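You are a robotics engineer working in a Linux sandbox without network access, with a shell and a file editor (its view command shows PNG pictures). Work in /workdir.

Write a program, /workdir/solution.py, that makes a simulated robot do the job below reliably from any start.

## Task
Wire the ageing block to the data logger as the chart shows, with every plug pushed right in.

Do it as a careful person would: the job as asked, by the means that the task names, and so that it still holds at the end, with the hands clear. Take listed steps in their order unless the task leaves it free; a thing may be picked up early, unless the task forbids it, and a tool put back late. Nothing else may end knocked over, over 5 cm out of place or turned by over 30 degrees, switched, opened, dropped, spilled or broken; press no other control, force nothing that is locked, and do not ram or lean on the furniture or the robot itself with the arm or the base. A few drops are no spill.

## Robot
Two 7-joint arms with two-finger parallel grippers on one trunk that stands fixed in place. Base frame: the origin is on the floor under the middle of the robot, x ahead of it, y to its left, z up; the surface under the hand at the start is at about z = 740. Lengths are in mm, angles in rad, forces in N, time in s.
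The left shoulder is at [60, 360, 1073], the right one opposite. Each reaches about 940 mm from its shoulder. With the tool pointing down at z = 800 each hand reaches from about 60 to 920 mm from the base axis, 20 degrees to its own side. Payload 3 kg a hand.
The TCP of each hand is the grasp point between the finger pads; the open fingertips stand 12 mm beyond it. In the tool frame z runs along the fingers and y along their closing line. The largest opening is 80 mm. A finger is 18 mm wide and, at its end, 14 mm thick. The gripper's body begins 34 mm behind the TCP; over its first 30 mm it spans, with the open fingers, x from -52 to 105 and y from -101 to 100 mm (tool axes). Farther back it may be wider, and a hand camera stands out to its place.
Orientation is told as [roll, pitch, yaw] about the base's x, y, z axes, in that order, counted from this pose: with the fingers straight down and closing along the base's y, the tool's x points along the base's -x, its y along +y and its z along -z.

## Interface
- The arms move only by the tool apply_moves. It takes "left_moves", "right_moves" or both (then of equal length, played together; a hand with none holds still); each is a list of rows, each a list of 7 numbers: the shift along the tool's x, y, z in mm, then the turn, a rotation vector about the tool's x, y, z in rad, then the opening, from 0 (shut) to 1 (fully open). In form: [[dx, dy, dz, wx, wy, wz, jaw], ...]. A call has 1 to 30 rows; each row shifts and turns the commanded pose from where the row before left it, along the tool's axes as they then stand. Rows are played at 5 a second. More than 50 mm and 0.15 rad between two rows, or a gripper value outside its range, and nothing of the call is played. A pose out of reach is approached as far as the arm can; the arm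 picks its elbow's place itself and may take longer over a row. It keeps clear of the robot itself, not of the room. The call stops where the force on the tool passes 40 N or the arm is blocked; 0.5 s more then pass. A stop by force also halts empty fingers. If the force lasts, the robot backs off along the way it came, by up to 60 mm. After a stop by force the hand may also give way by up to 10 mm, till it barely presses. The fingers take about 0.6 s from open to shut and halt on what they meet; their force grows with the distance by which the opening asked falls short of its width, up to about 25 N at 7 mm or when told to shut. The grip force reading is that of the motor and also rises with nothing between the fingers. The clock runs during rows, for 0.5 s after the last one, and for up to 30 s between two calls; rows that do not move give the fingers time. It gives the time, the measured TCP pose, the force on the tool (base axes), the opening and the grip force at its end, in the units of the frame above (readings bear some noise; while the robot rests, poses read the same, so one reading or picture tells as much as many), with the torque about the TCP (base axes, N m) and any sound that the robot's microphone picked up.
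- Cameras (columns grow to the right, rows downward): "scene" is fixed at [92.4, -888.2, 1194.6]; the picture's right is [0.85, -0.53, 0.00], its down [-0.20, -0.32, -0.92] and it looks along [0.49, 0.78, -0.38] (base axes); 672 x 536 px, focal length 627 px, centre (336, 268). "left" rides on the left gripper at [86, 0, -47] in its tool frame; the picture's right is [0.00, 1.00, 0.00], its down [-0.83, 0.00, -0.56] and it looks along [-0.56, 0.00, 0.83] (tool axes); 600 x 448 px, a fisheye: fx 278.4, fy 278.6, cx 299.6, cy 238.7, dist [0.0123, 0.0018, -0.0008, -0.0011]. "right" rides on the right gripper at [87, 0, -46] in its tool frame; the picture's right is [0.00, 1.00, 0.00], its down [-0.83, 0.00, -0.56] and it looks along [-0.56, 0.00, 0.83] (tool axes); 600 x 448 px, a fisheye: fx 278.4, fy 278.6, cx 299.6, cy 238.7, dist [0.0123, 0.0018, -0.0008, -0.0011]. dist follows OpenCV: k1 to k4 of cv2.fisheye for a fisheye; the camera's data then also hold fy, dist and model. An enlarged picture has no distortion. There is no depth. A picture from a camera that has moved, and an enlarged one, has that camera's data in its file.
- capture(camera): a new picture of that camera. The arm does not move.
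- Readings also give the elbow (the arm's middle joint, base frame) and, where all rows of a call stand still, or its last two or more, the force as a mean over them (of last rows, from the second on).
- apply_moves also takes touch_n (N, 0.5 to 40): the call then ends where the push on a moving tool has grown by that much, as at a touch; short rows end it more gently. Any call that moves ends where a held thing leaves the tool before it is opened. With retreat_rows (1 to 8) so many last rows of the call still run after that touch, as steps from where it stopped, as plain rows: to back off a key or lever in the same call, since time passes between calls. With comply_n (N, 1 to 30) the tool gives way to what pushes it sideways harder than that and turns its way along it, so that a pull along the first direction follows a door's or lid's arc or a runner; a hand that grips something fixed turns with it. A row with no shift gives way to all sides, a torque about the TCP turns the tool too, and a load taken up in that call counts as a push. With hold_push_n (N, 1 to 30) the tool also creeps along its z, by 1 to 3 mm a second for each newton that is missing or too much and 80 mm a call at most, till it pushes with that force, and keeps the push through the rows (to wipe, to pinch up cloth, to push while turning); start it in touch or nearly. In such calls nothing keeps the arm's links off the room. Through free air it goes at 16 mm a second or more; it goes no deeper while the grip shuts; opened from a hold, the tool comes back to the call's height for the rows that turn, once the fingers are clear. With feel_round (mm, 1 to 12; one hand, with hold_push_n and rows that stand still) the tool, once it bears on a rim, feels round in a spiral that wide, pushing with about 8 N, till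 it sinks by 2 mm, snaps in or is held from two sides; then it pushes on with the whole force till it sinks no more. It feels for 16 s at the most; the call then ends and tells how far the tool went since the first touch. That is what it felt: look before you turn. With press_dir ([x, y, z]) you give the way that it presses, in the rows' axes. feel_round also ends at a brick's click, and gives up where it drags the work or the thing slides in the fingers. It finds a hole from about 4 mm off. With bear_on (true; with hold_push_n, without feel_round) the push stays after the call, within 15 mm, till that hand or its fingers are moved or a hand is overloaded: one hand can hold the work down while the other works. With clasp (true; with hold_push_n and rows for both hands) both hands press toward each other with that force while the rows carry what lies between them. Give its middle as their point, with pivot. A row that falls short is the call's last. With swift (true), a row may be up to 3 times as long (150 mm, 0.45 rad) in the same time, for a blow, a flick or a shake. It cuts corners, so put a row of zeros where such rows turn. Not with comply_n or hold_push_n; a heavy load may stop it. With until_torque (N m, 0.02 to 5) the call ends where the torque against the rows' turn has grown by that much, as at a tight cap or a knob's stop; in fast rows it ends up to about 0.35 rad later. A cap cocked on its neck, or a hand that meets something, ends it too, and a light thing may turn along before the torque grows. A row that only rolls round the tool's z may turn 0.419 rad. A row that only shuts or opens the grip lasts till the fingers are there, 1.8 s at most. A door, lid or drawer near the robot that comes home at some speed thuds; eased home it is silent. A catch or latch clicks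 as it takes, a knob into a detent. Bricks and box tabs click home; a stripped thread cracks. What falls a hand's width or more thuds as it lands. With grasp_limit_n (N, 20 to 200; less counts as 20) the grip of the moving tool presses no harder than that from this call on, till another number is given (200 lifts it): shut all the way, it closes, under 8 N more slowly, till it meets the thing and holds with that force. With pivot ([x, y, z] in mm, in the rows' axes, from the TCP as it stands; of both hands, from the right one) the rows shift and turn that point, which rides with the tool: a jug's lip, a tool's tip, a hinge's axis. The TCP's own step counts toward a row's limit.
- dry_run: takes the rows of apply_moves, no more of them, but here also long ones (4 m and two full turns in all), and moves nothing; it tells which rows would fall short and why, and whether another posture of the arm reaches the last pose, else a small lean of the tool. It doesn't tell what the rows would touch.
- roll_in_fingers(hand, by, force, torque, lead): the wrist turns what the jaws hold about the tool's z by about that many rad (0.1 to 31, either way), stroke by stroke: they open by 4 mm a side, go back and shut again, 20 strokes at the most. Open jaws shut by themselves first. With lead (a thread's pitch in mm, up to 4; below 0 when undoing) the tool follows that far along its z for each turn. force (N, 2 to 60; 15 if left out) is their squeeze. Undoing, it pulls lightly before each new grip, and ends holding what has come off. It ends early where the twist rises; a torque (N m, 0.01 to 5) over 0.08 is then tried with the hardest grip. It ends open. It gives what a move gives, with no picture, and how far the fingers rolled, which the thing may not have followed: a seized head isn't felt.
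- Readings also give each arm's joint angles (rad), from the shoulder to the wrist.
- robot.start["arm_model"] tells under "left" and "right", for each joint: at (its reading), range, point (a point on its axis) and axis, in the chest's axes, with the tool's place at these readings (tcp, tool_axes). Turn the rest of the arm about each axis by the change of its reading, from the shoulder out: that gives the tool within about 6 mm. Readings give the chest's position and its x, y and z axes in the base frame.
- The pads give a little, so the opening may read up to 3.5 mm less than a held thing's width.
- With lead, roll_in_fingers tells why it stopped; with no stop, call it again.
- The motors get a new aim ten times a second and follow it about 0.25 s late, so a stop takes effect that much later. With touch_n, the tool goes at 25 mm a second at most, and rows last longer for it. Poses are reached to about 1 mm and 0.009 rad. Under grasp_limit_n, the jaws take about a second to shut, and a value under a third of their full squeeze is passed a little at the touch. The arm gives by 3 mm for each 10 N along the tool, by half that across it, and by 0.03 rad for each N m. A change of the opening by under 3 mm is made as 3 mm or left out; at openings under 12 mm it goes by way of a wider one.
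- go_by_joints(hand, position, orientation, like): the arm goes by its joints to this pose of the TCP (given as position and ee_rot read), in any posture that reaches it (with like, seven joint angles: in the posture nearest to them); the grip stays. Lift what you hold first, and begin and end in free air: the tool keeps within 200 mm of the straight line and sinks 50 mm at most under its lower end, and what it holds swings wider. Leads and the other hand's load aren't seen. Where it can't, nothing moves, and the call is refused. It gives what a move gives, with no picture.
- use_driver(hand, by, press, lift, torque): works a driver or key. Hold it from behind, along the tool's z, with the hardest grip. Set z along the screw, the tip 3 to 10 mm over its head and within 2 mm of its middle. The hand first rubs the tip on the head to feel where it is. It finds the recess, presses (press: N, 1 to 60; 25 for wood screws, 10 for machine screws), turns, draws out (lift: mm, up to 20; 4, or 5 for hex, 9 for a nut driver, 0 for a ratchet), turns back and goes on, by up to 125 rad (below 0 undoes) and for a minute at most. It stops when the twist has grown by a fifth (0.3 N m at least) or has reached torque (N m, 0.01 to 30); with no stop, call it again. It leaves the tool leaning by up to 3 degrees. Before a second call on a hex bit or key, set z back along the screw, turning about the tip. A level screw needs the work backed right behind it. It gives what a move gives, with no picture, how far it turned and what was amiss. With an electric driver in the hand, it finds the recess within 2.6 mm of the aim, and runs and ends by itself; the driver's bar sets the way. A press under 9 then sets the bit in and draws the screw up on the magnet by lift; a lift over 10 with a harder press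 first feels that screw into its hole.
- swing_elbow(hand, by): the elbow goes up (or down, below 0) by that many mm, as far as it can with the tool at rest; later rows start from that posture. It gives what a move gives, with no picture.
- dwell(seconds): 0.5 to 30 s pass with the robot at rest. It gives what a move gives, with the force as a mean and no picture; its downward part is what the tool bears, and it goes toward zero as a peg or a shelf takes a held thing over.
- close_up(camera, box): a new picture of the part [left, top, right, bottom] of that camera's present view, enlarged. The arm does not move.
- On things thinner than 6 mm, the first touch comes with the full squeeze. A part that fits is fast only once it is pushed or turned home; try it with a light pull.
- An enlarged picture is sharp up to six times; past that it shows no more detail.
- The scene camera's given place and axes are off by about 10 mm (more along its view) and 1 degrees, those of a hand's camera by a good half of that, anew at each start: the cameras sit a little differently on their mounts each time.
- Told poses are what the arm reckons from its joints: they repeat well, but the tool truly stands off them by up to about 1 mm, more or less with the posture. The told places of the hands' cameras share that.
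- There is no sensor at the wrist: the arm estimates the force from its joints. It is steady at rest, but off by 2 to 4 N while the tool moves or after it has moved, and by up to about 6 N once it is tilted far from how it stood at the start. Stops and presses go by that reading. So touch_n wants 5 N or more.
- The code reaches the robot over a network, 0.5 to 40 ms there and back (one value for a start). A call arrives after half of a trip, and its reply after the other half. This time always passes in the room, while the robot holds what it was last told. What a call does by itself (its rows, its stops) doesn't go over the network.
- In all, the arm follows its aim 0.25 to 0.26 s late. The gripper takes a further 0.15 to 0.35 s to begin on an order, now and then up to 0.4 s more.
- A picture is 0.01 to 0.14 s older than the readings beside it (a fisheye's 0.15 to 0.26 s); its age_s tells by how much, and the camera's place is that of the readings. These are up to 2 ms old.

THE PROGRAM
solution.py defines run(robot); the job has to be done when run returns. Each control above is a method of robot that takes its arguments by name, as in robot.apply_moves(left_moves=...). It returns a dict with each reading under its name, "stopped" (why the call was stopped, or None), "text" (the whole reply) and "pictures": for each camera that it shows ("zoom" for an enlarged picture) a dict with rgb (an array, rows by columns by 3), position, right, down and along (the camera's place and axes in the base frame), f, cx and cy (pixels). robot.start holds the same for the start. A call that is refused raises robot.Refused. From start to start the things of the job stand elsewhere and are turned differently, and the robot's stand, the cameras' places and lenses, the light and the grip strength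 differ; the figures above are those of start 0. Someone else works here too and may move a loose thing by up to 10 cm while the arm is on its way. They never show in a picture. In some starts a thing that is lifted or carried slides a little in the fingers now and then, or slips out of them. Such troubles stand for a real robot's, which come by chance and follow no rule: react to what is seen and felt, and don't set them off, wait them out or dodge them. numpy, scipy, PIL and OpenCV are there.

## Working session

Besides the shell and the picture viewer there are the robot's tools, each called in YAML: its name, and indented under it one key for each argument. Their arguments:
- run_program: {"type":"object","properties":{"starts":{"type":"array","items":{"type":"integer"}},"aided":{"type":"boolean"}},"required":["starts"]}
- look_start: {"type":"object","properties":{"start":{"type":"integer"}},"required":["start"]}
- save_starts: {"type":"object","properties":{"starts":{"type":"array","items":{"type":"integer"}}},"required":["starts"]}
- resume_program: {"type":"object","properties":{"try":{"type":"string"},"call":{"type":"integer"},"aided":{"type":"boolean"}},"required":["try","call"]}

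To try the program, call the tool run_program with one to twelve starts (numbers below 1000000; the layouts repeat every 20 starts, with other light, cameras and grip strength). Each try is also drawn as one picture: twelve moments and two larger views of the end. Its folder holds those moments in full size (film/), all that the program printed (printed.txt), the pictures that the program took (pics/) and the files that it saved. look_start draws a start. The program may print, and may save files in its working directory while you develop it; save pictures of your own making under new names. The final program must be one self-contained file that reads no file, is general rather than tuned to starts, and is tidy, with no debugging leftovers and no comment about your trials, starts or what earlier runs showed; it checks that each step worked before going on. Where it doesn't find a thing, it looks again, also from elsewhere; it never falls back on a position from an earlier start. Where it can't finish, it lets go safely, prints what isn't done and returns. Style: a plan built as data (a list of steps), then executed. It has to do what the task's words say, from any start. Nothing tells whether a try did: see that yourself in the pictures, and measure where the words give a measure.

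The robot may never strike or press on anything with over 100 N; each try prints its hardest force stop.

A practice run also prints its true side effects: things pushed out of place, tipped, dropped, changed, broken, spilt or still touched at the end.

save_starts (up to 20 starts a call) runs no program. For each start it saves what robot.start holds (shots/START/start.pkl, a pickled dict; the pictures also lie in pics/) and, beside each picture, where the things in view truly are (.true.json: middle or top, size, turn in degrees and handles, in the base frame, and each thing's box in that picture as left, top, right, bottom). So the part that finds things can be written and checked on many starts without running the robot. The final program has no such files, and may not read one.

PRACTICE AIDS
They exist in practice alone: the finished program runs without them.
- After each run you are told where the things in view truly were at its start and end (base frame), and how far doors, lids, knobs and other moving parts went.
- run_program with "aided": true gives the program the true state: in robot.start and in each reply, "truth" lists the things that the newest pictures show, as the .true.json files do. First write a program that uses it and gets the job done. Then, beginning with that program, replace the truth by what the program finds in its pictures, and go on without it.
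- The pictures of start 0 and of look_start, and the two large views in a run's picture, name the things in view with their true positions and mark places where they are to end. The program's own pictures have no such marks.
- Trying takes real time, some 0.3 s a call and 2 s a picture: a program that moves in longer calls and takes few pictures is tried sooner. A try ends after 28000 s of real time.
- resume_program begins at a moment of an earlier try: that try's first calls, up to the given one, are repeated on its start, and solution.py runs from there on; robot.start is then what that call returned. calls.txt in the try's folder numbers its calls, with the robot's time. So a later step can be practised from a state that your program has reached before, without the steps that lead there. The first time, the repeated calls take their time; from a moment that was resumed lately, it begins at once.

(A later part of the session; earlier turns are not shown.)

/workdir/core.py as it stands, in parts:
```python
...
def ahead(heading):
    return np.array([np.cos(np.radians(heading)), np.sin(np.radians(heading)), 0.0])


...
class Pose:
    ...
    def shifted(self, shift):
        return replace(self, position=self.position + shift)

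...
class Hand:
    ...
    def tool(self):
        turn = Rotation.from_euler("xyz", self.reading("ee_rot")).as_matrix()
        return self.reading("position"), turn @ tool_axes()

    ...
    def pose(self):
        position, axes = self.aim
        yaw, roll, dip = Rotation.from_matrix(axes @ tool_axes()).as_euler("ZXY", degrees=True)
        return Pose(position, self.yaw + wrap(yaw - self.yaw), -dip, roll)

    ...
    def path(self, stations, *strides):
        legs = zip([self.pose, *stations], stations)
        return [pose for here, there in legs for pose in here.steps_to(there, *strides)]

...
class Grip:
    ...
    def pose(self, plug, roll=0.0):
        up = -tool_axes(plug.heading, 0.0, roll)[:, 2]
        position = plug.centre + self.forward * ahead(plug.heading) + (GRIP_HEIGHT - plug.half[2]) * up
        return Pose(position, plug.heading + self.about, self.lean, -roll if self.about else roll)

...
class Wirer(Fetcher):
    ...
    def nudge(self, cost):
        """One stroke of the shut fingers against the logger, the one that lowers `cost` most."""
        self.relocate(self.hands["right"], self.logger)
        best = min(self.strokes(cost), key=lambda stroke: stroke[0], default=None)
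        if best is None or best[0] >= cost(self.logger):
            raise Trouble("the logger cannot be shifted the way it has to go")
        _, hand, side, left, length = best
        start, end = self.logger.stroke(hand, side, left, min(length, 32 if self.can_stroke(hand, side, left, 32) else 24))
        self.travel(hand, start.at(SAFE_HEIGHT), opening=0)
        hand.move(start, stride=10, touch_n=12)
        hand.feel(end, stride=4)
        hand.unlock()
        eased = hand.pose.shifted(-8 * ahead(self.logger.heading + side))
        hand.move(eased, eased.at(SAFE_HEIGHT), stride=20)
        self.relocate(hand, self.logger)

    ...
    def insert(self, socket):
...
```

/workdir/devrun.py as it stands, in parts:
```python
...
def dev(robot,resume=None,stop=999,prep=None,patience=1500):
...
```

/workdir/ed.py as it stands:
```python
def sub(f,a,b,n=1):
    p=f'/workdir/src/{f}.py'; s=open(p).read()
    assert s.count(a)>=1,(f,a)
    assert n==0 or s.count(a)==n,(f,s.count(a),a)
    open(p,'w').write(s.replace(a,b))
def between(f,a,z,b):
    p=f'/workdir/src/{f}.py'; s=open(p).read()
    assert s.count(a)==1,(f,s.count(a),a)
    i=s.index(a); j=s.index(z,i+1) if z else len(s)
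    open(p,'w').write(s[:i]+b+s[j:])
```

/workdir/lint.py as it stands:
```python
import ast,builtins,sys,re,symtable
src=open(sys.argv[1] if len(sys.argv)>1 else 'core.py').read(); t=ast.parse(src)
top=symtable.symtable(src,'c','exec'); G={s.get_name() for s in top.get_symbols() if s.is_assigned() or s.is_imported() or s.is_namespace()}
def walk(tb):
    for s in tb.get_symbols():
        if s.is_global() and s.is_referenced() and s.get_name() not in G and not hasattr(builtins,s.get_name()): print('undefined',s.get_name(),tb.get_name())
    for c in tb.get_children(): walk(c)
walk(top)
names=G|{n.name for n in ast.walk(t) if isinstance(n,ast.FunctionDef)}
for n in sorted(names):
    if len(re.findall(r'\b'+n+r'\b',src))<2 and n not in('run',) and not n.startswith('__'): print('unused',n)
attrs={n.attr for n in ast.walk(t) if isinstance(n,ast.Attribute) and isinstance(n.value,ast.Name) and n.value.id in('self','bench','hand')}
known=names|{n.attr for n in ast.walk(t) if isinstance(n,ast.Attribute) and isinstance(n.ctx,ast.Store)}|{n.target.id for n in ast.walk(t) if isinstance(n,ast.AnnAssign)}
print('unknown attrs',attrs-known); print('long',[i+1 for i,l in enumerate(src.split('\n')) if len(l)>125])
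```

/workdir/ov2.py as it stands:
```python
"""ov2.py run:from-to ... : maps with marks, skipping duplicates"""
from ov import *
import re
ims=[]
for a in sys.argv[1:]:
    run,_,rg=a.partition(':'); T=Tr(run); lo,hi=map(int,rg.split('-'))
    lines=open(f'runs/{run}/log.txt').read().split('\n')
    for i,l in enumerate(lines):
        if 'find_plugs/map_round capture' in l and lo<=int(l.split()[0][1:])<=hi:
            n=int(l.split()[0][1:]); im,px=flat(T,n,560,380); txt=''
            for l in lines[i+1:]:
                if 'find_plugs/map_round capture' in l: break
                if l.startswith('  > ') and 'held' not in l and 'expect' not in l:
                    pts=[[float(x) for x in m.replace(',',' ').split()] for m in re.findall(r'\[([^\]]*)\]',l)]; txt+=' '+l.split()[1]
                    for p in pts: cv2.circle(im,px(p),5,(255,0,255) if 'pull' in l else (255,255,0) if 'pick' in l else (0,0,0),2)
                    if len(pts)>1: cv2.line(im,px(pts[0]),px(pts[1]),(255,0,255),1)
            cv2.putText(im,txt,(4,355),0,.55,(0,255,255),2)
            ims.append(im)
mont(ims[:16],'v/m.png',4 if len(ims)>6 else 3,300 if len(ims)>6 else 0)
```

```bash
cd /workdir && ./lg 037_start44 1 200 160 | grep -v "capture\|dry every" | head -48; cat > solution.py <<'E'
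import sys; sys.path.insert(0,'/workdir')
from devrun import dev
def run(robot): dev(robot)
E
```

```text
T0 04:34:33
== checkpoint 5 call 91
== ('connect','green','4') t 161.7
#92 manages/park l 12 [370.0,469.8,1019.7] [0,-1,0] F [-1.0,-1.0,1.3] w 27.3  
#94 find_plugs/map_round r 12 [568.8,-142.4,974.8] [0,14,0] F [2.0,2.5,0.1] w 79.9  
#97 draw_out/map_round r 4 [499.2,-143.8,974.3] [0,15,0] F [1.0,2.4,1.6] w 79.9  
  > rake left (([ 583. ,-141.5, 760. ]),-14,20) (([ 524.7,-127.3, 760. ]),-14,20)
#99 manages/park r 9 [369.4,-470.0,1019.6] [0,0,0] F [1.9,1.9,-0.9] w 79.9  
#101 rake/reach_down l 17 [584.3,-140.9,844.1] [0,-19,-14] F [-1.0,0.4,2.6] w 0.0  
#102 rake/reach_down l 6 [584.0,-141.6,779.0] [0,-20,-14] F [-2.0,-0.3,0.9] w 0.0  
#103 rake/reach_down l 4 [582.9,-141.5,760.2] [0,-20,-14] F [0.0,0.4,2.0] w 0.0  
#104 draw_out/rake l 4 [524.1,-127.5,758.9] [0,-20,-14] F [-0.5,-0.9,1.9] w 0.0  
#105 draw_out/rake l 6 [524.9,-127.4,844.3] [0,-20,-14] F [0.2,-0.2,1.4] w 0.0  
#106 manages/park l 17 [369.6,469.5,1019.6] [0,0,0] F [0.4,-1.1,2.5] w 0.0  
#108 find_plugs/map_round r 12 [512.1,-128.8,973.9] [0,15,0] F [0.6,2.8,0.9] w 79.9  
#110 manages/park r 10 [369.0,-470.1,1019.6] [0,0,0] F [1.8,2.2,0.3] w 79.9  
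  > pick ('left',0.0,20.0) (([ 504.2,-120.7, 746.5]),-117,'')
#112 fetch/pick l 20 [507.7,-113.9,840.3] [0,-20,-117] F [-0.5,0.0,0.4] w 28.9  
#114 fetch/pick l 4 [507.4,-113.1,781.0] [0,-20,-117] F [0.2,1.0,2.1] w 28.9  
#115 fetch/pick l 6 [508.0,-113.0,755.7] [0,-20,-116] F [0.8,-0.5,0.8] w 28.9  
#116 pick/set_opening l 5 [508.0,-113.0,755.7] [0,-20,-117] F [1.2,-0.4,0.7] w 21.3  
  > held [1.6 0.5 0.9] 0
  > offer 4 1.0
#118 offer/carry l 21 [540.5,-167.4,865.0] [0,-20,-5] F [-2.2,0.7,1.7] w 21.3  
#119 offer/sight l 3 [540.0,-167.2,887.3] [0,-20,-5] F [-1.1,0.2,2.2] w 21.3  
  > held [0.6 0.7 0.3] 0
#121 insert/offer l 15 [578.5,-171.1,794.6] [0,-21,-5] F [-1.7,-0.4,2.6] w 21.3  
#122 offer/feel_for_hole l 2 [594.6,-171.9,793.9] [0,-20,-4] F [-2.1,0.4,2.4] w 21.3 it sank and bears again,or is held from two sides 
#123 offer/push_home l 2 [600.6,-172.8,794.1] [0,-20,-5] F [-12.7,6.6,4.3] w 21.3  ['heard: snap']
#124 offer/let_go l 2 [600.6,-172.8,794.1] [0,-20,-5] F [-7.9,3.7,3.4] w 21.3  
#125 let_go/set_opening l 5 [600.6,-172.7,794.1] [0,-20,-5] F [-0.8,1.0,2.0] w 27.3  
#126 offer/let_go l 4 [595.6,-172.4,834.2] [0,-20,-5] F [-0.5,0.0,1.8] w 27.3  
== checkpoint 6 call 126
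== ('connect','red','2') t 221.3
  > nudge 
#127 relocate/park l 18 [369.8,469.4,1018.4] [0,0,0] F [-0.7,-0.5,1.5] w 27.3  
#128 nudge/relocate r 12 [513.9,-124.5,889.2] [0,-28,-5] F [2.5,2.3,-1.3] w 79.9  
  > stroke right 180 -80 16 from [ 688.5 -140.5] -4.64 crowd [18.3 14.7  0.   0. ]
#130 make_room/nudge r 7 [773.7,-68.4,904.7] [0,-12,-5] F [1.2,2.1,1.1] w 0.0  
#131 make_room/nudge r 8 [772.9,-66.7,826.2] [0,-12,-5] F [1.4,0.7,0.3] w 0.0  
#132 make_room/nudge r 7 [753.1,-64.8,831.2] [0,-12,-4] F [17.9,5.7,6.3] w 0.0  
#133 make_room/nudge r 5 [755.8,-65.7,902.8] [0,-12,-5] F [0.6,0.9,-0.5] w 0.0  
#134 nudge/relocate r 9 [513.1,-125.6,888.9] [0,-28,-5] F [1.4,1.6,-0.3] w 0.0  
#137 find_plugs/map_round r 10 [745.5,-293.6,990.8] [0,2,0] F [1.1,2.2,0.6] w 79.9  
  > pick ('right',0.0,20.0) (([ 776.5,-343.2, 746.5]),-19,'')
#140 fetch/pick r 8 [769.7,-340.6,841.5] [0,-20,-19] F [1.2,2.1,1.4] w 29.2  
#142 fetch/pick r 5 [769.6,-339.6,781.1] [0,-20,-20] F [1.2,2.4,-1.0] w 29.2  
#143 fetch/pick r 6 [769.5,-340.0,755.9] [0,-20,-20] F [1.1,2.5,-0.4] w 29.2  
```

```bash
cd /workdir && python - <<'E'
from ed import *
sub('h_wiring','eased = hand.pose.shifted(-8 * ahead(self.logger.heading + side))','eased = replace(hand.pose, position=hand.tool[0] - 4 * ahead(self.logger.heading + side))')
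E
python -c "import dv"; python lint.py
```

```text
unknown attrs set()
long [1471, 1643, 1654]
```

run_program:
  starts: [66,68,69,71,72,73,74,75,76,77,78,79]
  aided: true

```text
start 66: the program ran to its end; ended at 779 s after 439 calls; force stops 0; side effects: none; picture: runs/038_start66/film.png
truly, at the start (base frame, mm): red lead middle [548.0, -290.0, 742.0]; red plug middle [682.0, -245.0, 746.0], turned -82.0 degrees; red plug middle [689.0, -295.0, 746.0], turned -82.0 degrees; yellow lead middle [523.0, 515.0, 742.0]; yellow plug middle [662.0, 493.0, 746.0], turned -110.0 degrees; yellow plug middle [646.0, 445.0, 746.0], turned -110.0 degrees; green lead middle [605.0, 32.0, 742.0]; green plug middle [555.0, -100.0, 746.0], turned 149.0 degrees; green plug middle [512.0, -75.0, 746.0], turned 149.0 degrees; blue lead middle [604.0, 355.0, 742.0]; blue plug middle [745.0, 345.0, 746.0], turned -104.0 degrees; blue plug middle [733.0, 297.0, 746.0], turned -104.0 degrees; black lead middle [697.0, -363.0, 742.0]; black plug middle [789.0, -256.0, 746.0], turned -51.0 degrees; black plug middle [821.0, -295.0, 746.0], turned -51.0 degrees; ageing block middle [729.0, 148.0, 800.0], turned -84.0 degrees
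truly, at the end (base frame, mm): red lead middle [597.0, 45.0, 769.0]; red plug middle [715.0, -100.0, 785.0], turned -76.0 degrees; red plug middle [648.0, 220.0, 785.0], turned -84.0 degrees; yellow lead middle [576.0, 37.0, 770.0]; yellow plug middle [706.0, -61.0, 785.0], turned -75.0 degrees; yellow plug middle [652.0, 180.0, 785.0], turned -84.0 degrees; green lead middle [626.0, -33.0, 764.0]; green plug middle [734.0, -178.0, 785.0], turned -77.0 degrees; green plug middle [656.0, 140.0, 785.0], turned -83.0 degrees; blue lead middle [632.0, -73.0, 766.0]; blue plug middle [661.0, 100.0, 785.0], turned -84.0 degrees; blue plug middle [743.0, -216.0, 785.0], turned -77.0 degrees; black lead middle [597.0, -53.0, 768.0]; black plug middle [665.0, 61.0, 785.0], turned -84.0 degrees; black plug middle [724.0, -139.0, 785.0], turned -77.0 degrees
10

start 68: the program ran to its end; ended at 1646 s after 884 calls; force stops 1, the hardest at 40 N; side effects: none; picture: runs/038_start68/film.png
truly, at the start (base frame, mm): red lead middle [638.0, -279.0, 744.0]; red plug middle [778.0, -246.0, 746.0], turned -91.0 degrees; red plug middle [775.0, -297.0, 746.0], turned -87.0 degrees; yellow lead middle [610.0, 454.0, 742.0]; yellow plug middle [750.0, 463.0, 746.0], turned -96.0 degrees; yellow plug middle [745.0, 414.0, 746.0], turned -96.0 degrees; green lead middle [581.0, 149.0, 742.0]; green plug middle [606.0, 6.0, 746.0], turned -177.0 degrees; green plug middle [557.0, 16.0, 746.0], turned -179.0 degrees; blue lead middle [537.0, 227.0, 743.0]; blue plug middle [672.0, 260.0, 746.0], turned -95.0 degrees; blue plug middle [679.0, 204.0, 747.0], turned -82.0 degrees; black lead middle [565.0, -283.0, 744.0]; black plug middle [698.0,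 -328.0, 747.0], turned -119.0 degrees; black plug middle [676.0, -369.0, 746.0], turned -120.0 degrees; data logger middle [787.0, -101.0, 790.0], turned -88.0 degrees
truly, at the end (base frame, mm): red lead middle [638.0, 44.0, 762.0]; red plug middle [732.0, -98.0, 785.0], turned -81.0 degrees; red plug middle [719.0, 211.0, 785.0], turned -76.0 degrees; yellow lead middle [621.0, 48.0, 761.0]; yellow plug middle [725.0, -58.0, 785.0], turned -82.0 degrees; yellow plug middle [728.0, 172.0, 785.0], turned -76.0 degrees; green lead middle [657.0, -31.0, 759.0]; green plug middle [746.0, -177.0, 785.0], turned -80.0 degrees; green plug middle [737.0, 133.0, 785.0], turned -76.0 degrees; blue lead middle [655.0, -71.0, 763.0]; blue plug middle [753.0, -216.0, 785.0], turned -81.0 degrees; blue plug middle [746.0, 94.0, 785.0], turned -76.0 degrees; black lead middle [607.0, -49.0, 768.0]; black plug middle [562.0, -39.0, 748.0], turned 137.0 degrees; black plug middle [739.0, -137.0, 785.0], turned -82.0 degrees
9

start 69: the program ran to its end; ended at 871 s after 473 calls; force stops 0; side effects: none; picture: runs/038_start69/film.png
truly, at the start (base frame, mm): red lead middle [663.0, -335.0, 742.0]; red plug middle [804.0, -323.0, 746.0], turned -96.0 degrees; red plug middle [799.0, -373.0, 746.0], turned -96.0 degrees; yellow lead middle [565.0, 365.0, 742.0]; yellow plug middle [692.0, 426.0, 746.0], turned -74.0 degrees; yellow plug middle [705.0, 378.0, 746.0], turned -75.0 degrees; green lead middle [588.0, 28.0, 742.0]; green plug middle [618.0, -110.0, 746.0], turned -178.0 degrees; green plug middle [568.0, -111.0, 746.0], turned -178.0 degrees; blue lead middle [463.0, 257.0, 741.0]; blue plug middle [591.0, 317.0, 746.0], turned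 -75.0 degrees; blue plug middle [604.0, 268.0, 746.0], turned -75.0 degrees; black lead middle [457.0, -395.0, 741.0]; black plug middle [597.0, -375.0, 746.0], turned -92.0 degrees; black plug middle [595.0, -425.0, 746.0], turned -92.0 degrees; ageing block middle [751.0, 95.0, 800.0], turned -84.0 degrees
truly, at the end (base frame, mm): red lead middle [588.0, 31.0, 764.0]; red plug middle [670.0, 167.0, 785.0], turned -84.0 degrees; red plug middle [698.0, -83.0, 785.0], turned -90.0 degrees; yellow lead middle [551.0, 233.0, 751.0]; yellow plug middle [657.0, 398.0, 746.0], turned -43.0 degrees; yellow plug middle [674.0, 127.0, 785.0], turned -83.0 degrees; green lead middle [591.0, -43.0, 757.0]; green plug middle [698.0, -164.0, 785.0], turned -89.0 degrees; green plug middle [678.0, 87.0, 785.0], turned -83.0 degrees; blue lead middle [600.0, -83.0, 760.0]; blue plug middle [699.0, -204.0, 785.0], turned -88.0 degrees; blue plug middle [683.0, 47.0, 785.0], turned -83.0 degrees; black lead middle [567.0, -68.0, 764.0]; black plug middle [698.0, -123.0, 785.0], turned -89.0 degrees; black plug middle [687.0, 8.0, 785.0], turned -84.0 degrees
9

start 71: the program ran to its end; ended at 773 s after 443 calls; force stops 0; side effects: none; picture: runs/038_start71/film.png
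truly, at the start (base frame, mm): red lead middle [533.0, -304.0, 742.0]; red plug middle [664.0, -251.0, 746.0], turned -78.0 degrees; red plug middle [674.0, -300.0, 746.0], turned -78.0 degrees; yellow lead middle [763.0, 317.0, 743.0]; yellow plug middle [906.0, 301.0, 746.0], turned -102.0 degrees; yellow plug middle [886.0, 254.0, 746.0], turned -104.0 degrees; green lead middle [625.0, -10.0, 742.0]; green plug middle [670.0, -144.0, 746.0], turned -172.0 degrees; green plug middle [620.0, -151.0, 746.0], turned -172.0 degrees; blue lead middle [626.0, 270.0, 742.0]; blue plug middle [761.0, 314.0, 746.0], turned -84.0 degrees; blue plug middle [766.0, 264.0, 746.0], turned -83.0 degrees; black lead middle [731.0, -522.0, 742.0]; black plug middle [832.0, -424.0, 746.0], turned -56.0 degrees; black plug middle [860.0, -466.0, 746.0], turned -56.0 degrees; data logger middle [827.0, -142.0, 790.0], turned -92.0 degrees
truly, at the end (base frame, mm): red lead middle [630.0, 17.0, 768.0]; red plug middle [762.0, -126.0, 785.0], turned -88.0 degrees; red plug middle [699.0, 178.0, 785.0], turned -91.0 degrees; yellow lead middle [645.0, 8.0, 780.0]; yellow plug middle [698.0, 138.0, 785.0], turned -91.0 degrees; yellow plug middle [759.0, -86.0, 785.0], turned 93.0 degrees; green lead middle [655.0, -61.0, 760.0]; green plug middle [765.0, -205.0, 785.0], turned -88.0 degrees; green plug middle [697.0, 98.0, 785.0], turned -91.0 degrees; blue lead middle [643.0, -101.0, 770.0]; blue plug middle [767.0, -246.0, 785.0], turned -88.0 degrees; blue plug middle [696.0, 58.0, 785.0], turned -91.0 degrees; black lead middle [616.0, -98.0, 769.0]; black plug middle [764.0, -166.0, 785.0], turned -88.0 degrees; black plug middle [695.0, 18.0, 785.0], turned -91.0 degrees
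10

start 72: the program ran to its end; ended at 599 s after 329 calls; force stops 0; side effects: none; picture: runs/038_start72/film.png
truly, at the start (base frame, mm): red lead middle [413.0, -392.0, 742.0]; red plug middle [521.0, -301.0, 746.0], turned -60.0 degrees; red plug middle [546.0, -345.0, 746.0], turned -60.0 degrees; yellow lead middle [587.0, 338.0, 742.0]; yellow plug middle [727.0, 348.0, 746.0], turned -96.0 degrees; yellow plug middle [722.0, 299.0, 746.0], turned -96.0 degrees; green lead middle [420.0, -48.0, 742.0]; green plug middle [468.0, -181.0, 746.0], turned -170.0 degrees; green plug middle [419.0, -190.0, 746.0], turned -170.0 degrees; blue lead middle [361.0, 188.0, 741.0]; blue plug middle [499.0, 215.0, 746.0], turned -89.0 degrees; blue plug middle [500.0, 165.0, 746.0], turned -89.0 degrees; black lead middle [603.0, -401.0, 742.0]; black plug middle [742.0, -376.0, 746.0], turned -90.0 degrees; black plug middle [742.0, -426.0, 746.0], turned -90.0 degrees; ageing block middle [621.0, 57.0, 800.0], turned -84.0 degrees
truly, at the end (base frame, mm): red lead middle [458.0, -24.0, 770.0]; red plug middle [574.0, -154.0, 785.0], turned -86.0 degrees; red plug middle [540.0, 128.0, 785.0], turned -84.0 degrees; yellow lead middle [440.0, -24.0, 775.0]; yellow plug middle [571.0, -115.0, 785.0], turned -86.0 degrees; yellow plug middle [544.0, 88.0, 785.0], turned -84.0 degrees; green lead middle [449.0, -104.0, 758.0]; green plug middle [548.0, 49.0, 785.0], turned -83.0 degrees; green plug middle [579.0, -234.0, 785.0], turned -86.0 degrees; blue lead middle [474.0, -140.0, 765.0]; blue plug middle [582.0, -274.0, 785.0], turned -86.0 degrees; blue plug middle [553.0, 9.0, 785.0], turned -84.0 degrees; black lead middle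 [450.0, -119.0, 776.0]; black plug middle [557.0, -31.0, 785.0], turned 95.0 degrees; black plug middle [577.0, -194.0, 785.0], turned -86.0 degrees
10

start 73: the program ran to its end; ended at 556 s after 313 calls; force stops 1, the hardest at 40 N; side effects: none; picture: runs/038_start73/film.png
truly, at the start (base frame, mm): red lead middle [487.0, -306.0, 742.0]; red plug middle [629.0, -305.0, 746.0], turned -100.0 degrees; red plug middle [620.0, -354.0, 746.0], turned -100.0 degrees; yellow lead middle [521.0, 243.0, 742.0]; yellow plug middle [652.0, 295.0, 746.0], turned -79.0 degrees; yellow plug middle [662.0, 246.0, 746.0], turned -79.0 degrees; green lead middle [562.0, -112.0, 742.0]; green plug middle [555.0, -253.0, 746.0], turned 167.0 degrees; green plug middle [506.0, -242.0, 746.0], turned 167.0 degrees; blue lead middle [689.0, 139.0, 742.0]; blue plug middle [823.0, 185.0, 746.0], turned -81.0 degrees; blue plug middle [830.0, 135.0, 746.0], turned -81.0 degrees; black lead middle [497.0, -457.0, 742.0]; black plug middle [637.0, -474.0, 746.0], turned -107.0 degrees; black plug middle [622.0, -522.0, 746.0], turned -107.0 degrees; ageing block middle [780.0, -10.0, 800.0], turned -92.0 degrees
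truly, at the end (base frame, mm): red lead middle [605.0, -60.0, 763.0]; red plug middle [692.0, -203.0, 785.0], turned -93.0 degrees; red plug middle [711.0, 72.0, 785.0], turned -92.0 degrees; yellow lead middle [588.0, -58.0, 764.0]; yellow plug middle [695.0, -163.0, 785.0], turned -93.0 degrees; yellow plug middle [709.0, 32.0, 785.0], turned -91.0 degrees; green lead middle [582.0, -138.0, 757.0]; green plug middle [708.0, -8.0, 785.0], turned -92.0 degrees; green plug middle [687.0, -282.0, 785.0], turned -94.0 degrees; blue lead middle [601.0, -177.0, 765.0]; blue plug middle [685.0, -322.0, 785.0], turned -94.0 degrees; blue plug middle [706.0, -48.0, 785.0], turned -92.0 degrees; black lead middle [576.0, -159.0, 763.0]; black plug middle [690.0, -243.0, 785.0], turned -93.0 degrees; black plug middle [705.0, -88.0, 785.0], turned -92.0 degrees
10

start 74: the program ran to its end; ended at 664 s after 355 calls; force stops 1, the hardest at 40 N; side effects: none; picture: runs/038_start74/film.png
truly, at the start (base frame, mm): red lead middle [373.0, -272.0, 742.0]; red plug middle [510.0, -310.0, 746.0], turned -116.0 degrees; red plug middle [488.0, -355.0, 746.0], turned -116.0 degrees; yellow lead middle [571.0, 376.0, 742.0]; yellow plug middle [712.0, 377.0, 746.0], turned -100.0 degrees; yellow plug middle [704.0, 328.0, 746.0], turned -100.0 degrees; green lead middle [463.0, -103.0, 742.0]; green plug middle [480.0, -243.0, 746.0], turned 177.0 degrees; green plug middle [430.0, -240.0, 746.0], turned 177.0 degrees; blue lead middle [343.0, 74.0, 742.0]; blue plug middle [449.0, 168.0, 746.0], turned -58.0 degrees; blue plug middle [475.0, 126.0, 746.0], turned -59.0 degrees; black lead middle [419.0, -508.0, 742.0]; black plug middle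 [548.0, -449.0, 746.0], turned -75.0 degrees; black plug middle [560.0, -498.0, 746.0], turned -76.0 degrees; ageing block middle [633.0, 47.0, 800.0], turned -98.0 degrees
truly, at the end (base frame, mm): red lead middle [489.0, 1.0, 766.0]; red plug middle [572.0, 136.0, 785.0], turned -98.0 degrees; red plug middle [555.0, -155.0, 785.0], turned -90.0 degrees; yellow lead middle [453.0, -2.0, 764.0]; yellow plug middle [555.0, -115.0, 785.0], turned -90.0 degrees; yellow plug middle [566.0, 97.0, 785.0], turned -98.0 degrees; green lead middle [473.0, -86.0, 761.0]; green plug middle [555.0, -235.0, 785.0], turned -90.0 degrees; green plug middle [561.0, 57.0, 785.0], turned -98.0 degrees; blue lead middle [467.0, -125.0, 764.0]; blue plug middle [555.0, -275.0, 785.0], turned -91.0 degrees; blue plug middle [555.0, 17.0, 785.0], turned -98.0 degrees; black lead middle [435.0, -108.0, 763.0]; black plug middle [555.0, -195.0, 785.0], turned -91.0 degrees; black plug middle [550.0, -22.0, 785.0], turned -98.0 degrees; data logger middle [628.0, -195.0, 790.0], turned -90.0 degrees
10

start 75: the program ran to its end; ended at 704 s after 367 calls; force stops 0; side effects: none; picture: runs/038_start75/film.png
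truly, at the start (base frame, mm): red lead middle [463.0, -379.0, 741.0]; red plug middle [593.0, -324.0, 746.0], turned -77.0 degrees; red plug middle [604.0, -373.0, 746.0], turned -77.0 degrees; yellow lead middle [658.0, 250.0, 742.0]; yellow plug middle [782.0, 306.0, 746.0], turned -67.0 degrees; yellow plug middle [801.0, 260.0, 746.0], turned -67.0 degrees; green lead middle [440.0, -90.0, 740.0]; green plug middle [532.0, -197.0, 746.0], turned -149.0 degrees; green plug middle [489.0, -223.0, 746.0], turned -149.0 degrees; blue lead middle [477.0, 100.0, 742.0]; blue plug middle [582.0, 194.0, 746.0], turned -59.0 degrees; blue plug middle [609.0, 151.0, 746.0], turned -59.0 degrees; black lead middle [718.0, -494.0, 742.0]; black plug middle [814.0, -391.0, 746.0], turned -53.0 degrees; black plug middle [844.0, -431.0, 746.0], turned -53.0 degrees; ageing block middle [762.0, 46.0, 800.0], turned -77.0 degrees
truly, at the end (base frame, mm): red lead middle [591.0, -72.0, 769.0]; red plug middle [667.0, -234.0, 785.0], turned -80.0 degrees; red plug middle [673.0, 108.0, 785.0], turned -77.0 degrees; yellow lead middle [574.0, -70.0, 775.0]; yellow plug middle [682.0, 69.0, 785.0], turned -76.0 degrees; yellow plug middle [661.0, -195.0, 785.0], turned -80.0 degrees; green lead middle [587.0, -150.0, 759.0]; green plug middle [691.0, 30.0, 785.0], turned -77.0 degrees; green plug middle [681.0, -313.0, 785.0], turned -81.0 degrees; blue lead middle [604.0, -188.0, 771.0]; blue plug middle [687.0, -353.0, 785.0], turned -81.0 degrees; blue plug middle [700.0, -9.0, 785.0], turned -77.0 degrees; black lead middle [598.0, -161.0, 772.0]; black plug middle [709.0, -48.0, 785.0], turned 103.0 degrees; black plug middle [674.0, -274.0, 785.0], turned -81.0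 degrees
10

start 76: the program ran to its end; ended at 653 s after 362 calls; force stops 0; side effects: none; picture: runs/038_start76/film.png
truly, at the start (base frame, mm): red lead middle [334.0, -247.0, 742.0]; red plug middle [467.0, -200.0, 746.0], turned -81.0 degrees; red plug middle [475.0, -249.0, 746.0], turned -81.0 degrees; yellow lead middle [512.0, 455.0, 742.0]; yellow plug middle [653.0, 458.0, 746.0], turned -99.0 degrees; yellow plug middle [645.0, 408.0, 746.0], turned -99.0 degrees; green lead middle [417.0, 178.0, 742.0]; green plug middle [431.0, 37.0, 746.0], turned 175.0 degrees; green plug middle [381.0, 41.0, 746.0], turned 175.0 degrees; blue lead middle [567.0, 317.0, 742.0]; blue plug middle [702.0, 359.0, 746.0], turned -83.0 degrees; blue plug middle [708.0, 310.0, 746.0], turned -83.0 degrees; black lead middle [428.0, -330.0, 742.0]; black plug middle [566.0, -361.0, 746.0], turned -113.0 degrees; black plug middle [546.0, -407.0, 746.0], turned -113.0 degrees; ageing block middle [602.0, 143.0, 800.0], turned -85.0 degrees
truly, at the end (base frame, mm): red lead middle [432.0, 78.0, 762.0]; red plug middle [535.0, -54.0, 785.0], turned -92.0 degrees; red plug middle [523.0, 216.0, 785.0], turned -85.0 degrees; yellow lead middle [416.0, 77.0, 764.0]; yellow plug middle [537.0, -14.0, 785.0], turned -92.0 degrees; yellow plug middle [526.0, 176.0, 785.0], turned -85.0 degrees; green lead middle [414.0, -2.0, 756.0]; green plug middle [530.0, 136.0, 785.0], turned -85.0 degrees; green plug middle [533.0, -134.0, 785.0], turned -92.0 degrees; blue lead middle [443.0, -44.0, 766.0]; blue plug middle [532.0, -174.0, 785.0], turned -92.0 degrees; blue plug middle [533.0, 97.0, 785.0], turned -85.0 degrees; black lead middle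 [414.0, -26.0, 763.0]; black plug middle [534.0, -94.0, 785.0], turned -92.0 degrees; black plug middle [536.0, 57.0, 785.0], turned -85.0 degrees
10

start 77: the program ran to its end; ended at 744 s after 430 calls; force stops 0; side effects: none; picture: runs/038_start77/film.png
truly, at the start (base frame, mm): red lead middle [576.0, -195.0, 742.0]; red plug middle [717.0, -188.0, 746.0], turned -98.0 degrees; red plug middle [710.0, -238.0, 746.0], turned -98.0 degrees; yellow lead middle [765.0, 473.0, 742.0]; yellow plug middle [891.0, 527.0, 746.0], turned -71.0 degrees; yellow plug middle [908.0, 480.0, 746.0], turned -71.0 degrees; green lead middle [626.0, 179.0, 742.0]; green plug middle [609.0, 39.0, 746.0], turned 163.0 degrees; green plug middle [561.0, 54.0, 746.0], turned 163.0 degrees; blue lead middle [578.0, 342.0, 742.0]; blue plug middle [699.0, 416.0, 746.0], turned -69.0 degrees; blue plug middle [717.0, 370.0, 746.0], turned -69.0 degrees; black lead middle [613.0, -308.0, 742.0]; black plug middle [751.0, -339.0, 746.0], turned -113.0 degrees; black plug middle [731.0, -386.0, 746.0], turned -113.0 degrees; ageing block middle [803.0, 209.0, 800.0], turned -88.0 degrees
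truly, at the end (base frame, mm): red lead middle [667.0, 164.0, 761.0]; red plug middle [727.0, 286.0, 785.0], turned -88.0 degrees; red plug middle [730.0, 10.0, 785.0], turned -96.0 degrees; yellow lead middle [618.0, 145.0, 762.0]; yellow plug middle [734.0, 49.0, 785.0], turned -95.0 degrees; yellow plug middle [728.0, 246.0, 785.0], turned -88.0 degrees; green lead middle [635.0, 69.0, 759.0]; green plug middle [722.0, -70.0, 785.0], turned -95.0 degrees; green plug middle [730.0, 206.0, 785.0], turned -87.0 degrees; blue lead middle [639.0, 29.0, 763.0]; blue plug middle [732.0, 166.0, 785.0], turned -88.0 degrees; blue plug middle [719.0, -109.0, 785.0], turned -96.0 degrees; black lead middle [610.0, 47.0, 762.0]; black plug middle [726.0, -30.0, 785.0], turned -95.0 degrees; black plug middle [733.0, 127.0, 785.0], turned -88.0 degrees
10

start 78: the program ran to its end; ended at 1916 s after 1139 calls; force stops 11, the hardest at 46 N; side effects: none; picture: runs/038_start78/film.png
truly, at the start (base frame, mm): red lead middle [331.0, -262.0, 742.0]; red plug middle [469.0, -289.0, 746.0], turned -111.0 degrees; red plug middle [451.0, -335.0, 746.0], turned -111.0 degrees; yellow lead middle [534.0, 306.0, 742.0]; yellow plug middle [655.0, 324.0, 746.0], turned -67.0 degrees; yellow plug middle [674.0, 278.0, 746.0], turned -67.0 degrees; green lead middle [426.0, -2.0, 742.0]; green plug middle [459.0, -139.0, 746.0], turned -177.0 degrees; green plug middle [409.0, -142.0, 746.0], turned -177.0 degrees; blue lead middle [394.0, 249.0, 742.0]; blue plug middle [532.0, 279.0, 746.0], turned -88.0 degrees; blue plug middle [534.0, 229.0, 746.0], turned -88.0 degrees; black lead middle [544.0, -373.0, 742.0]; black plug middle [665.0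, -300.0, 746.0], turned -69.0 degrees; black plug middle [683.0, -347.0, 746.0], turned -69.0 degrees; ageing block middle [553.0, 91.0, 800.0], turned -87.0 degrees
truly, at the end (base frame, mm): red lead middle [387.0, 36.0, 768.0]; red plug middle [477.0, 161.0, 785.0], turned -84.0 degrees; red plug middle [490.0, -91.0, 785.0], turned -95.0 degrees; yellow lead middle [377.0, 34.0, 773.0]; yellow plug middle [481.0, 122.0, 785.0], turned -84.0 degrees; yellow plug middle [493.0, -51.0, 785.0], turned -94.0 degrees; green lead middle [389.0, -43.0, 759.0]; green plug middle [484.0, -170.0, 785.0], turned -96.0 degrees; green plug middle [484.0, 81.0, 785.0], turned -82.0 degrees; blue lead middle [388.0, -78.0, 763.0]; blue plug middle [478.0, -209.0, 785.0], turned -97.0 degrees; blue plug middle [490.0, 43.0, 785.0], turned -84.0 degrees; black lead middle [385.0, -38.0, 763.0]; black plug middle [494.0, 3.0, 785.0], turned -84.0 degrees; black plug middle [487.0, -130.0, 785.0], turned -95.0 degrees; data logger middle [560.0, -136.0, 790.0], turned -94.0 degrees
9

start 79: the program ran to its end; ended at 637 s after 347 calls; force stops 0; side effects: none; picture: runs/038_start79/film.png
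truly, at the start (base frame, mm): red lead middle [423.0, -350.0, 743.0]; red plug middle [563.0, -361.0, 746.0], turned -105.0 degrees; red plug middle [550.0, -410.0, 746.0], turned -105.0 degrees; yellow lead middle [372.0, 400.0, 742.0]; yellow plug middle [505.0, 353.0, 746.0], turned -120.0 degrees; yellow plug middle [481.0, 310.0, 746.0], turned -120.0 degrees; green lead middle [422.0, -141.0, 742.0]; green plug middle [464.0, -275.0, 746.0], turned -173.0 degrees; green plug middle [415.0, -282.0, 746.0], turned -173.0 degrees; blue lead middle [459.0, 250.0, 742.0]; blue plug middle [599.0, 269.0, 746.0], turned -93.0 degrees; blue plug middle [597.0, 219.0, 746.0], turned -93.0 degrees; black lead middle [548.0, -350.0, 742.0]; black plug middle [690.0, -351.0, 746.0], turned -100.0 degrees; black plug middle [681.0, -400.0, 746.0], turned -100.0 degrees; ageing block middle [677.0, 44.0, 800.0], turned -97.0 degrees
truly, at the end (base frame, mm): red lead middle [506.0, 2.0, 765.0]; red plug middle [614.0, 132.0, 785.0], turned -97.0 degrees; red plug middle [578.0, -146.0, 785.0], turned -92.0 degrees; yellow lead middle [483.0, 8.0, 764.0]; yellow plug middle [580.0, -106.0, 785.0], turned -92.0 degrees; yellow plug middle [610.0, 92.0, 785.0], turned -97.0 degrees; green lead middle [476.0, -75.0, 757.0]; green plug middle [605.0, 53.0, 785.0], turned -96.0 degrees; green plug middle [575.0, -226.0, 785.0], turned -92.0 degrees; blue lead middle [489.0, -110.0, 772.0]; blue plug middle [574.0, -266.0, 785.0], turned -92.0 degrees; blue plug middle [600.0, 13.0, 785.0], turned -97.0 degrees; black lead middle [496.0, -53.0, 760.0]; black plug middle [596.0, -27.0, 785.0], turned -96.0 degrees; black plug middle [577.0, -186.0, 785.0], turned -92.0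 degrees
10
```

```bash
cd /workdir; ./sm2 038 | cut -c1-520
```

```text
start66  4:greC=po 5:gre4=poLooLo!A.rdpo 6:red2=npo 7:redA=upo 8:bluD=upo 9:blu5=upo 10:bla3=upo 11:blaE=upo 12:yelB=po 13:yel1=nnpo 14:rest= 15:insp= 16:with= | 12345ABCDE strayed 32 real 1464
      A the  plug did not snap into socket 
start68  4:greC=po 5:gre4=po 6:bluD=npo 7:blu5=pdpo 8:red2=upo 9:redA=updpo 10:bla3=p!A.rp!A.rp!A.r# 11:blaE=nnp!A.rp!A.rup!A.r# 12:yelB=po 13:yel1=poFLo 14:rest=n 15:insp= 16:blaE=nnp!A.rkp!A.rup!A.r# 17:bla3=p!A.rp!A.rp!A.r# 18:rest=n 19:insp= 20:blaE=nnp!A.rkp!A.rp!B.r# 21:bla3=kupo 22:rest=n 23:insp= 24:blaE=npdp!B.rp!B.rp!A.r# 25:rest=n 26:insp= 27:with=!C. | 12345ABCD strayed 33 real 2669
      A the fingers shut to  mm, not as on the  plug that was seen
      B the fingers met something above the  plug
      C the  plug is not right in socket E
start69  4:greC=po 5:gre4=po 6:bluD=npo 7:blu5=pdpo 8:red2=poLoo 9:redA=uuupo 10:bla3=po 11:blaE=po 12:yelB=po 13:yel1=nnnn!A.rn!A.rn!A.r# 14:rest= 15:insp= 16:yel1=n!A.rn!A.rn!A.r# 17:rest= 18:insp= 19:yel1=n!A.rn!A.rn!A.r# 20:rest= 21:insp= 22:yel1=n!A.rn!A.rn!A.r# 23:rest= 24:insp= 25:with=!B. | 2345ABCDE strayed 41 real 1454
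      A the logger cannot be shifted the way it has to go
      B the  plug is not right in socket 
start71  4:greC=po 5:gre4=pdpo 6:red2=npo 7:redA=pdpo 8:yelB=upo 9:yel1=nuupdpdpo 10:bluD=upo 11:blu5=pdpo 12:bla3=po 13:blaE=po 14:rest=n 15:insp= 16:with= | 12345ABCDE strayed 24 real 1419
start72  4:greC=po 5:gre4=po 6:bluD=po 7:blu5=upo 8:red2=npo 9:redA=upo 10:bla3=po 11:blaE=pdpo 12:yelB=po 13:yel1=npo 14:rest= 15:insp= 16:with= | 12345ABCDE strayed 18 real 1117
start73  4:greC=po 5:gre4=pdpo 6:red2=po 7:redA=po 8:bluD=nFupo 9:blu5=upo 10:bla3=po 11:blaE=po 12:yelB=po 13:yel1=po 14:rest= 15:insp= 16:with= | 12345ABCDE strayed 6 real 1064
start74  4:greC=po 5:gre4=po 6:bluD=po 7:blu5=poFLo 8:red2=npo!A.rpo 9:redA=uupo 10:bla3=po 11:blaE=po 12:yelB=po 13:yel1=po 14:rest= 15:insp= 16:with= | 12345ABCDE strayed 14 real 1259
      A the left arm stopped: stopped in row  (left hand): the held thing left the tool; the comma
start75  4:greC=po 5:gre4=po 6:bluD=nnnnpo 7:blu5=po 8:red2=po 9:redA=po 10:bla3=upo 11:blaE=nupo 12:yelB=po 13:yel1=updpo 14:rest= 15:insp= 16:with= | 12345ABCDE strayed 11 real 1320
start76  4:greC=po 5:gre4=po 6:red2=po 7:redA=upo 8:bluD=npdpo 9:blu5=u!A.rpo 10:bla3=po 11:blaE=nnpo 12:yelB=po 13:yel1=po 14:rest= 15:insp= 16:with= | 12345ABCDE strayed 25 real 1249
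      A the left arm stopped: stopped in row  (left hand): the arm was blocked (arm near the robot
start77  4:greC=po 5:gre4=upo 6:bluD=nnpdpo 7:blu5=upo 8:red2=po 9:redA=updpo 10:yelB=uupo 11:yel1=po 12:bla3=po 13:blaE=nnpo 14:rest=nnn 15:insp= 16:with= | 12345ABCDE strayed 47 real 1238
start78  4:greC=poF 5:gre4=upo 6:bluD=upo 7:blu5=u!A.rpoFL!B.rRu!C.r# 8:red2=nFnFnupoLoFFr 9:redA=upHo 10:bla3=po 11:blaE=nFnFnFnpHoFLoFoLoF!D.rdnpdpdp!E.rukpo 12:yelB=po 13:yel1=pduupoLo 14:rest= 15:insp= 16:blu5=!C.ruRuRuRuRuRu!F.rR!G.r# 17:rest= 18:insp= 19:with=!H. | 1234ABCDE strayed 32 real 3354
      A the left arm stopped: it fell short
      B the right arm stopped: stopped in row  (right hand): the held thing left the tool; the com
      C the  lead lies where the hands get at neither plug nor cord
      D the  plug did not snap into socket E
      E the fingers met something above the  plug
      F no  plug could be brought within reach
      G no loose  plug was found
      H the  plug is not right in socket 
start79  4:greC=po 5:gre4=po 6:bla3=upo 7:blaE=nupdpo 8:bluD=po 9:blu5=po 10:red2=po 11:redA=upo 12:yelB=po 13:yel1=po 14:rest= 15:insp= 16:with= | 12345ABCDE strayed 6 real 1216
```

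```bash
cd /workdir && for r in 69 77 75 76; do echo $r; grep -h "stroke\|^== ('\(rest\|conn.*'[1E]'\)" runs/038_start$r/log.txt | cut -c1-150 | head -14; done; grep -n "^!! " runs/038_start68/log.txt | head -8 | cut -c1-170; grep -n "  > pick" runs/038_start68/log.txt | sed -n 8,14p | sed 's/array//g'
```

```text
69
  > stroke right 0 0 24 from [ 738.5 -137.7] 1.38 crowd [ 0.   0.  15.7 16.8]
== ('connect', 'black', 'E') t 561.1
== ('connect', 'yellow', '1') t 634.3
  > stroke right -90 -15 44 from [ 774.2 -139.4] -0.9 crowd [11.7  6.9  0.   0. ]
  > stroke right 90 -15 44 from [ 773.7 -165.7] 0.52 crowd [3.7 0.  0.  0. ]
  > stroke right 90 -15 12 from [ 773.5 -135.1] 1.03 crowd [5.  1.6 0.  0. ]
== ('restore_logger',) t 727.1
== ('connect', 'yellow', '1') t 745.3
== ('restore_logger',) t 772.4
== ('connect', 'yellow', '1') t 786.1
== ('restore_logger',) t 814.2
== ('connect', 'yellow', '1') t 827.2
== ('restore_logger',) t 854.3
77
  > stroke right 0 0 40 from [751.8 -27.3] -7.83 crowd [ 0.   0.  21.5 23.9]
  > stroke right 0 0 12 from [778.8 -31.2] -8.41 crowd [ 0.   0.   9.6 14.3]
== ('connect', 'yellow', '1') t 521.1
== ('connect', 'black', 'E') t 601.4
  > stroke left -90 -45 64 from [790.4 -33.3] -8.17 crowd [1.4 0.  0.  6.2]
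  > stroke right 90 45 8 from [792.1 -61.2] -5.18 crowd [0.  0.  0.  4.6]
== ('restore_logger',) t 678.3
  > stroke right 90 0 8 from [793.1 -55.2] -6.02 crowd [0.  0.  0.  0.8]
  > stroke right 90 0 8 from [795.2 -50.4] -5.86 crowd [0. 0. 0. 0.]
  > stroke right 90 -15 8 from [797.  -43.1] -5.93 crowd [1.8 0.  0.  0. ]
75
  > stroke right -90 -45 76 from [ 731.  -196.7] 1.42 crowd [ 0.   0.  25.7 25.7]
  > stroke right -90 -45 44 from [ 735.  -223.3] 4.98 crowd [ 0.   0.   5.6 25.7]
  > stroke right -90 -30 52 from [ 736.  -212.8] 8.69 crowd [ 0.   0.  12.8 25.7]
  > stroke right -90 -30 52 from [ 736.1 -212.8] 8.6 crowd [ 0.   0.  12.8 25.7]
== ('connect', 'black', 'E') t 441.4
  > stroke right -90 -45 16 from [ 744.  -251.3] 7.72 crowd [ 0.   0.   0.  14.3]
== ('connect', 'yellow', '1') t 558.5
== ('restore_logger',) t 683.5
76
  > stroke right 0 0 24 from [581.6 -93.8] -3.01 crowd [ 0.   0.  15.3 17.1]
== ('connect', 'black', 'E') t 490.6
  > stroke right 0 -20 8 from [602.3 -94.9] -2.08 crowd [0.  0.  0.9 5.7]
  > stroke right 0 80 4 from [605.7 -95.9] -0.87 crowd [0.  0.  0.  3.2]
== ('connect', 'yellow', '1') t 588.6
== ('restore_logger',) t 637.2
31:!! chart: A-red-2, B-yellow-1, C-green-4, D-blue-5, E-black-3
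322:!! connect black 3: the fingers shut to 3 mm, not as on the black plug that was seen
341:!! connect black 3: the fingers shut to 3 mm, not as on the black plug that was seen
365:!! connect black 3: the fingers shut to 6 mm, not as on the black plug that was seen
372:!! FAILED ('connect', 'black', '3')
406:!! connect black E: the fingers shut to 3 mm, not as on the black plug that was seen
424:!! connect black E: the fingers shut to 3 mm, not as on the black plug that was seen
462:!! connect black E: the fingers shut to 3 mm, not as on the black plug that was seen
288:  > pick ('left', 0.0, 20.0) (([603.2,  82. , 746.5]), 50, '')
315:  > pick ('right', 0.0, -20.0) (([571.3, -85.3, 751. ]), 69, 'SIDE')
334:  > pick ('left', 0.0, 20.0) (([603. ,   9.1, 746.5]), -101, '')
358:  > pick ('right', 0.0, 20.0) (([585.8, -52.7, 746.5]), 69, '')
399:  > pick ('right', 0.0, -20.0) (([581.9, -70. , 751. ]), 56, 'SIDE')
417:  > pick ('right', 0.0, -20.0) (([578. , -78.8, 751. ]), 51, 'SIDE')
455:  > pick ('right', 0.0, -20.0) (([577.9,   9.2, 751. ]), 39, 'SIDE')
```

```bash
cd /workdir && sed -n 300,322p runs/038_start68/log.txt | grep -o "^#[0-9]*" | head -1; sed -n 462p runs/038_start68/log.txt | cut -c1-50;  sed -n 461p runs/038_start68/log.txt | cut -c1-50; python ov2.py 038_start68:225-400
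```

```text
#249
!! connect black E: the fingers shut to 3 mm, not 
#383 pick/set_opening r 5 [591.4, 21.2, 756.5] [0,
```

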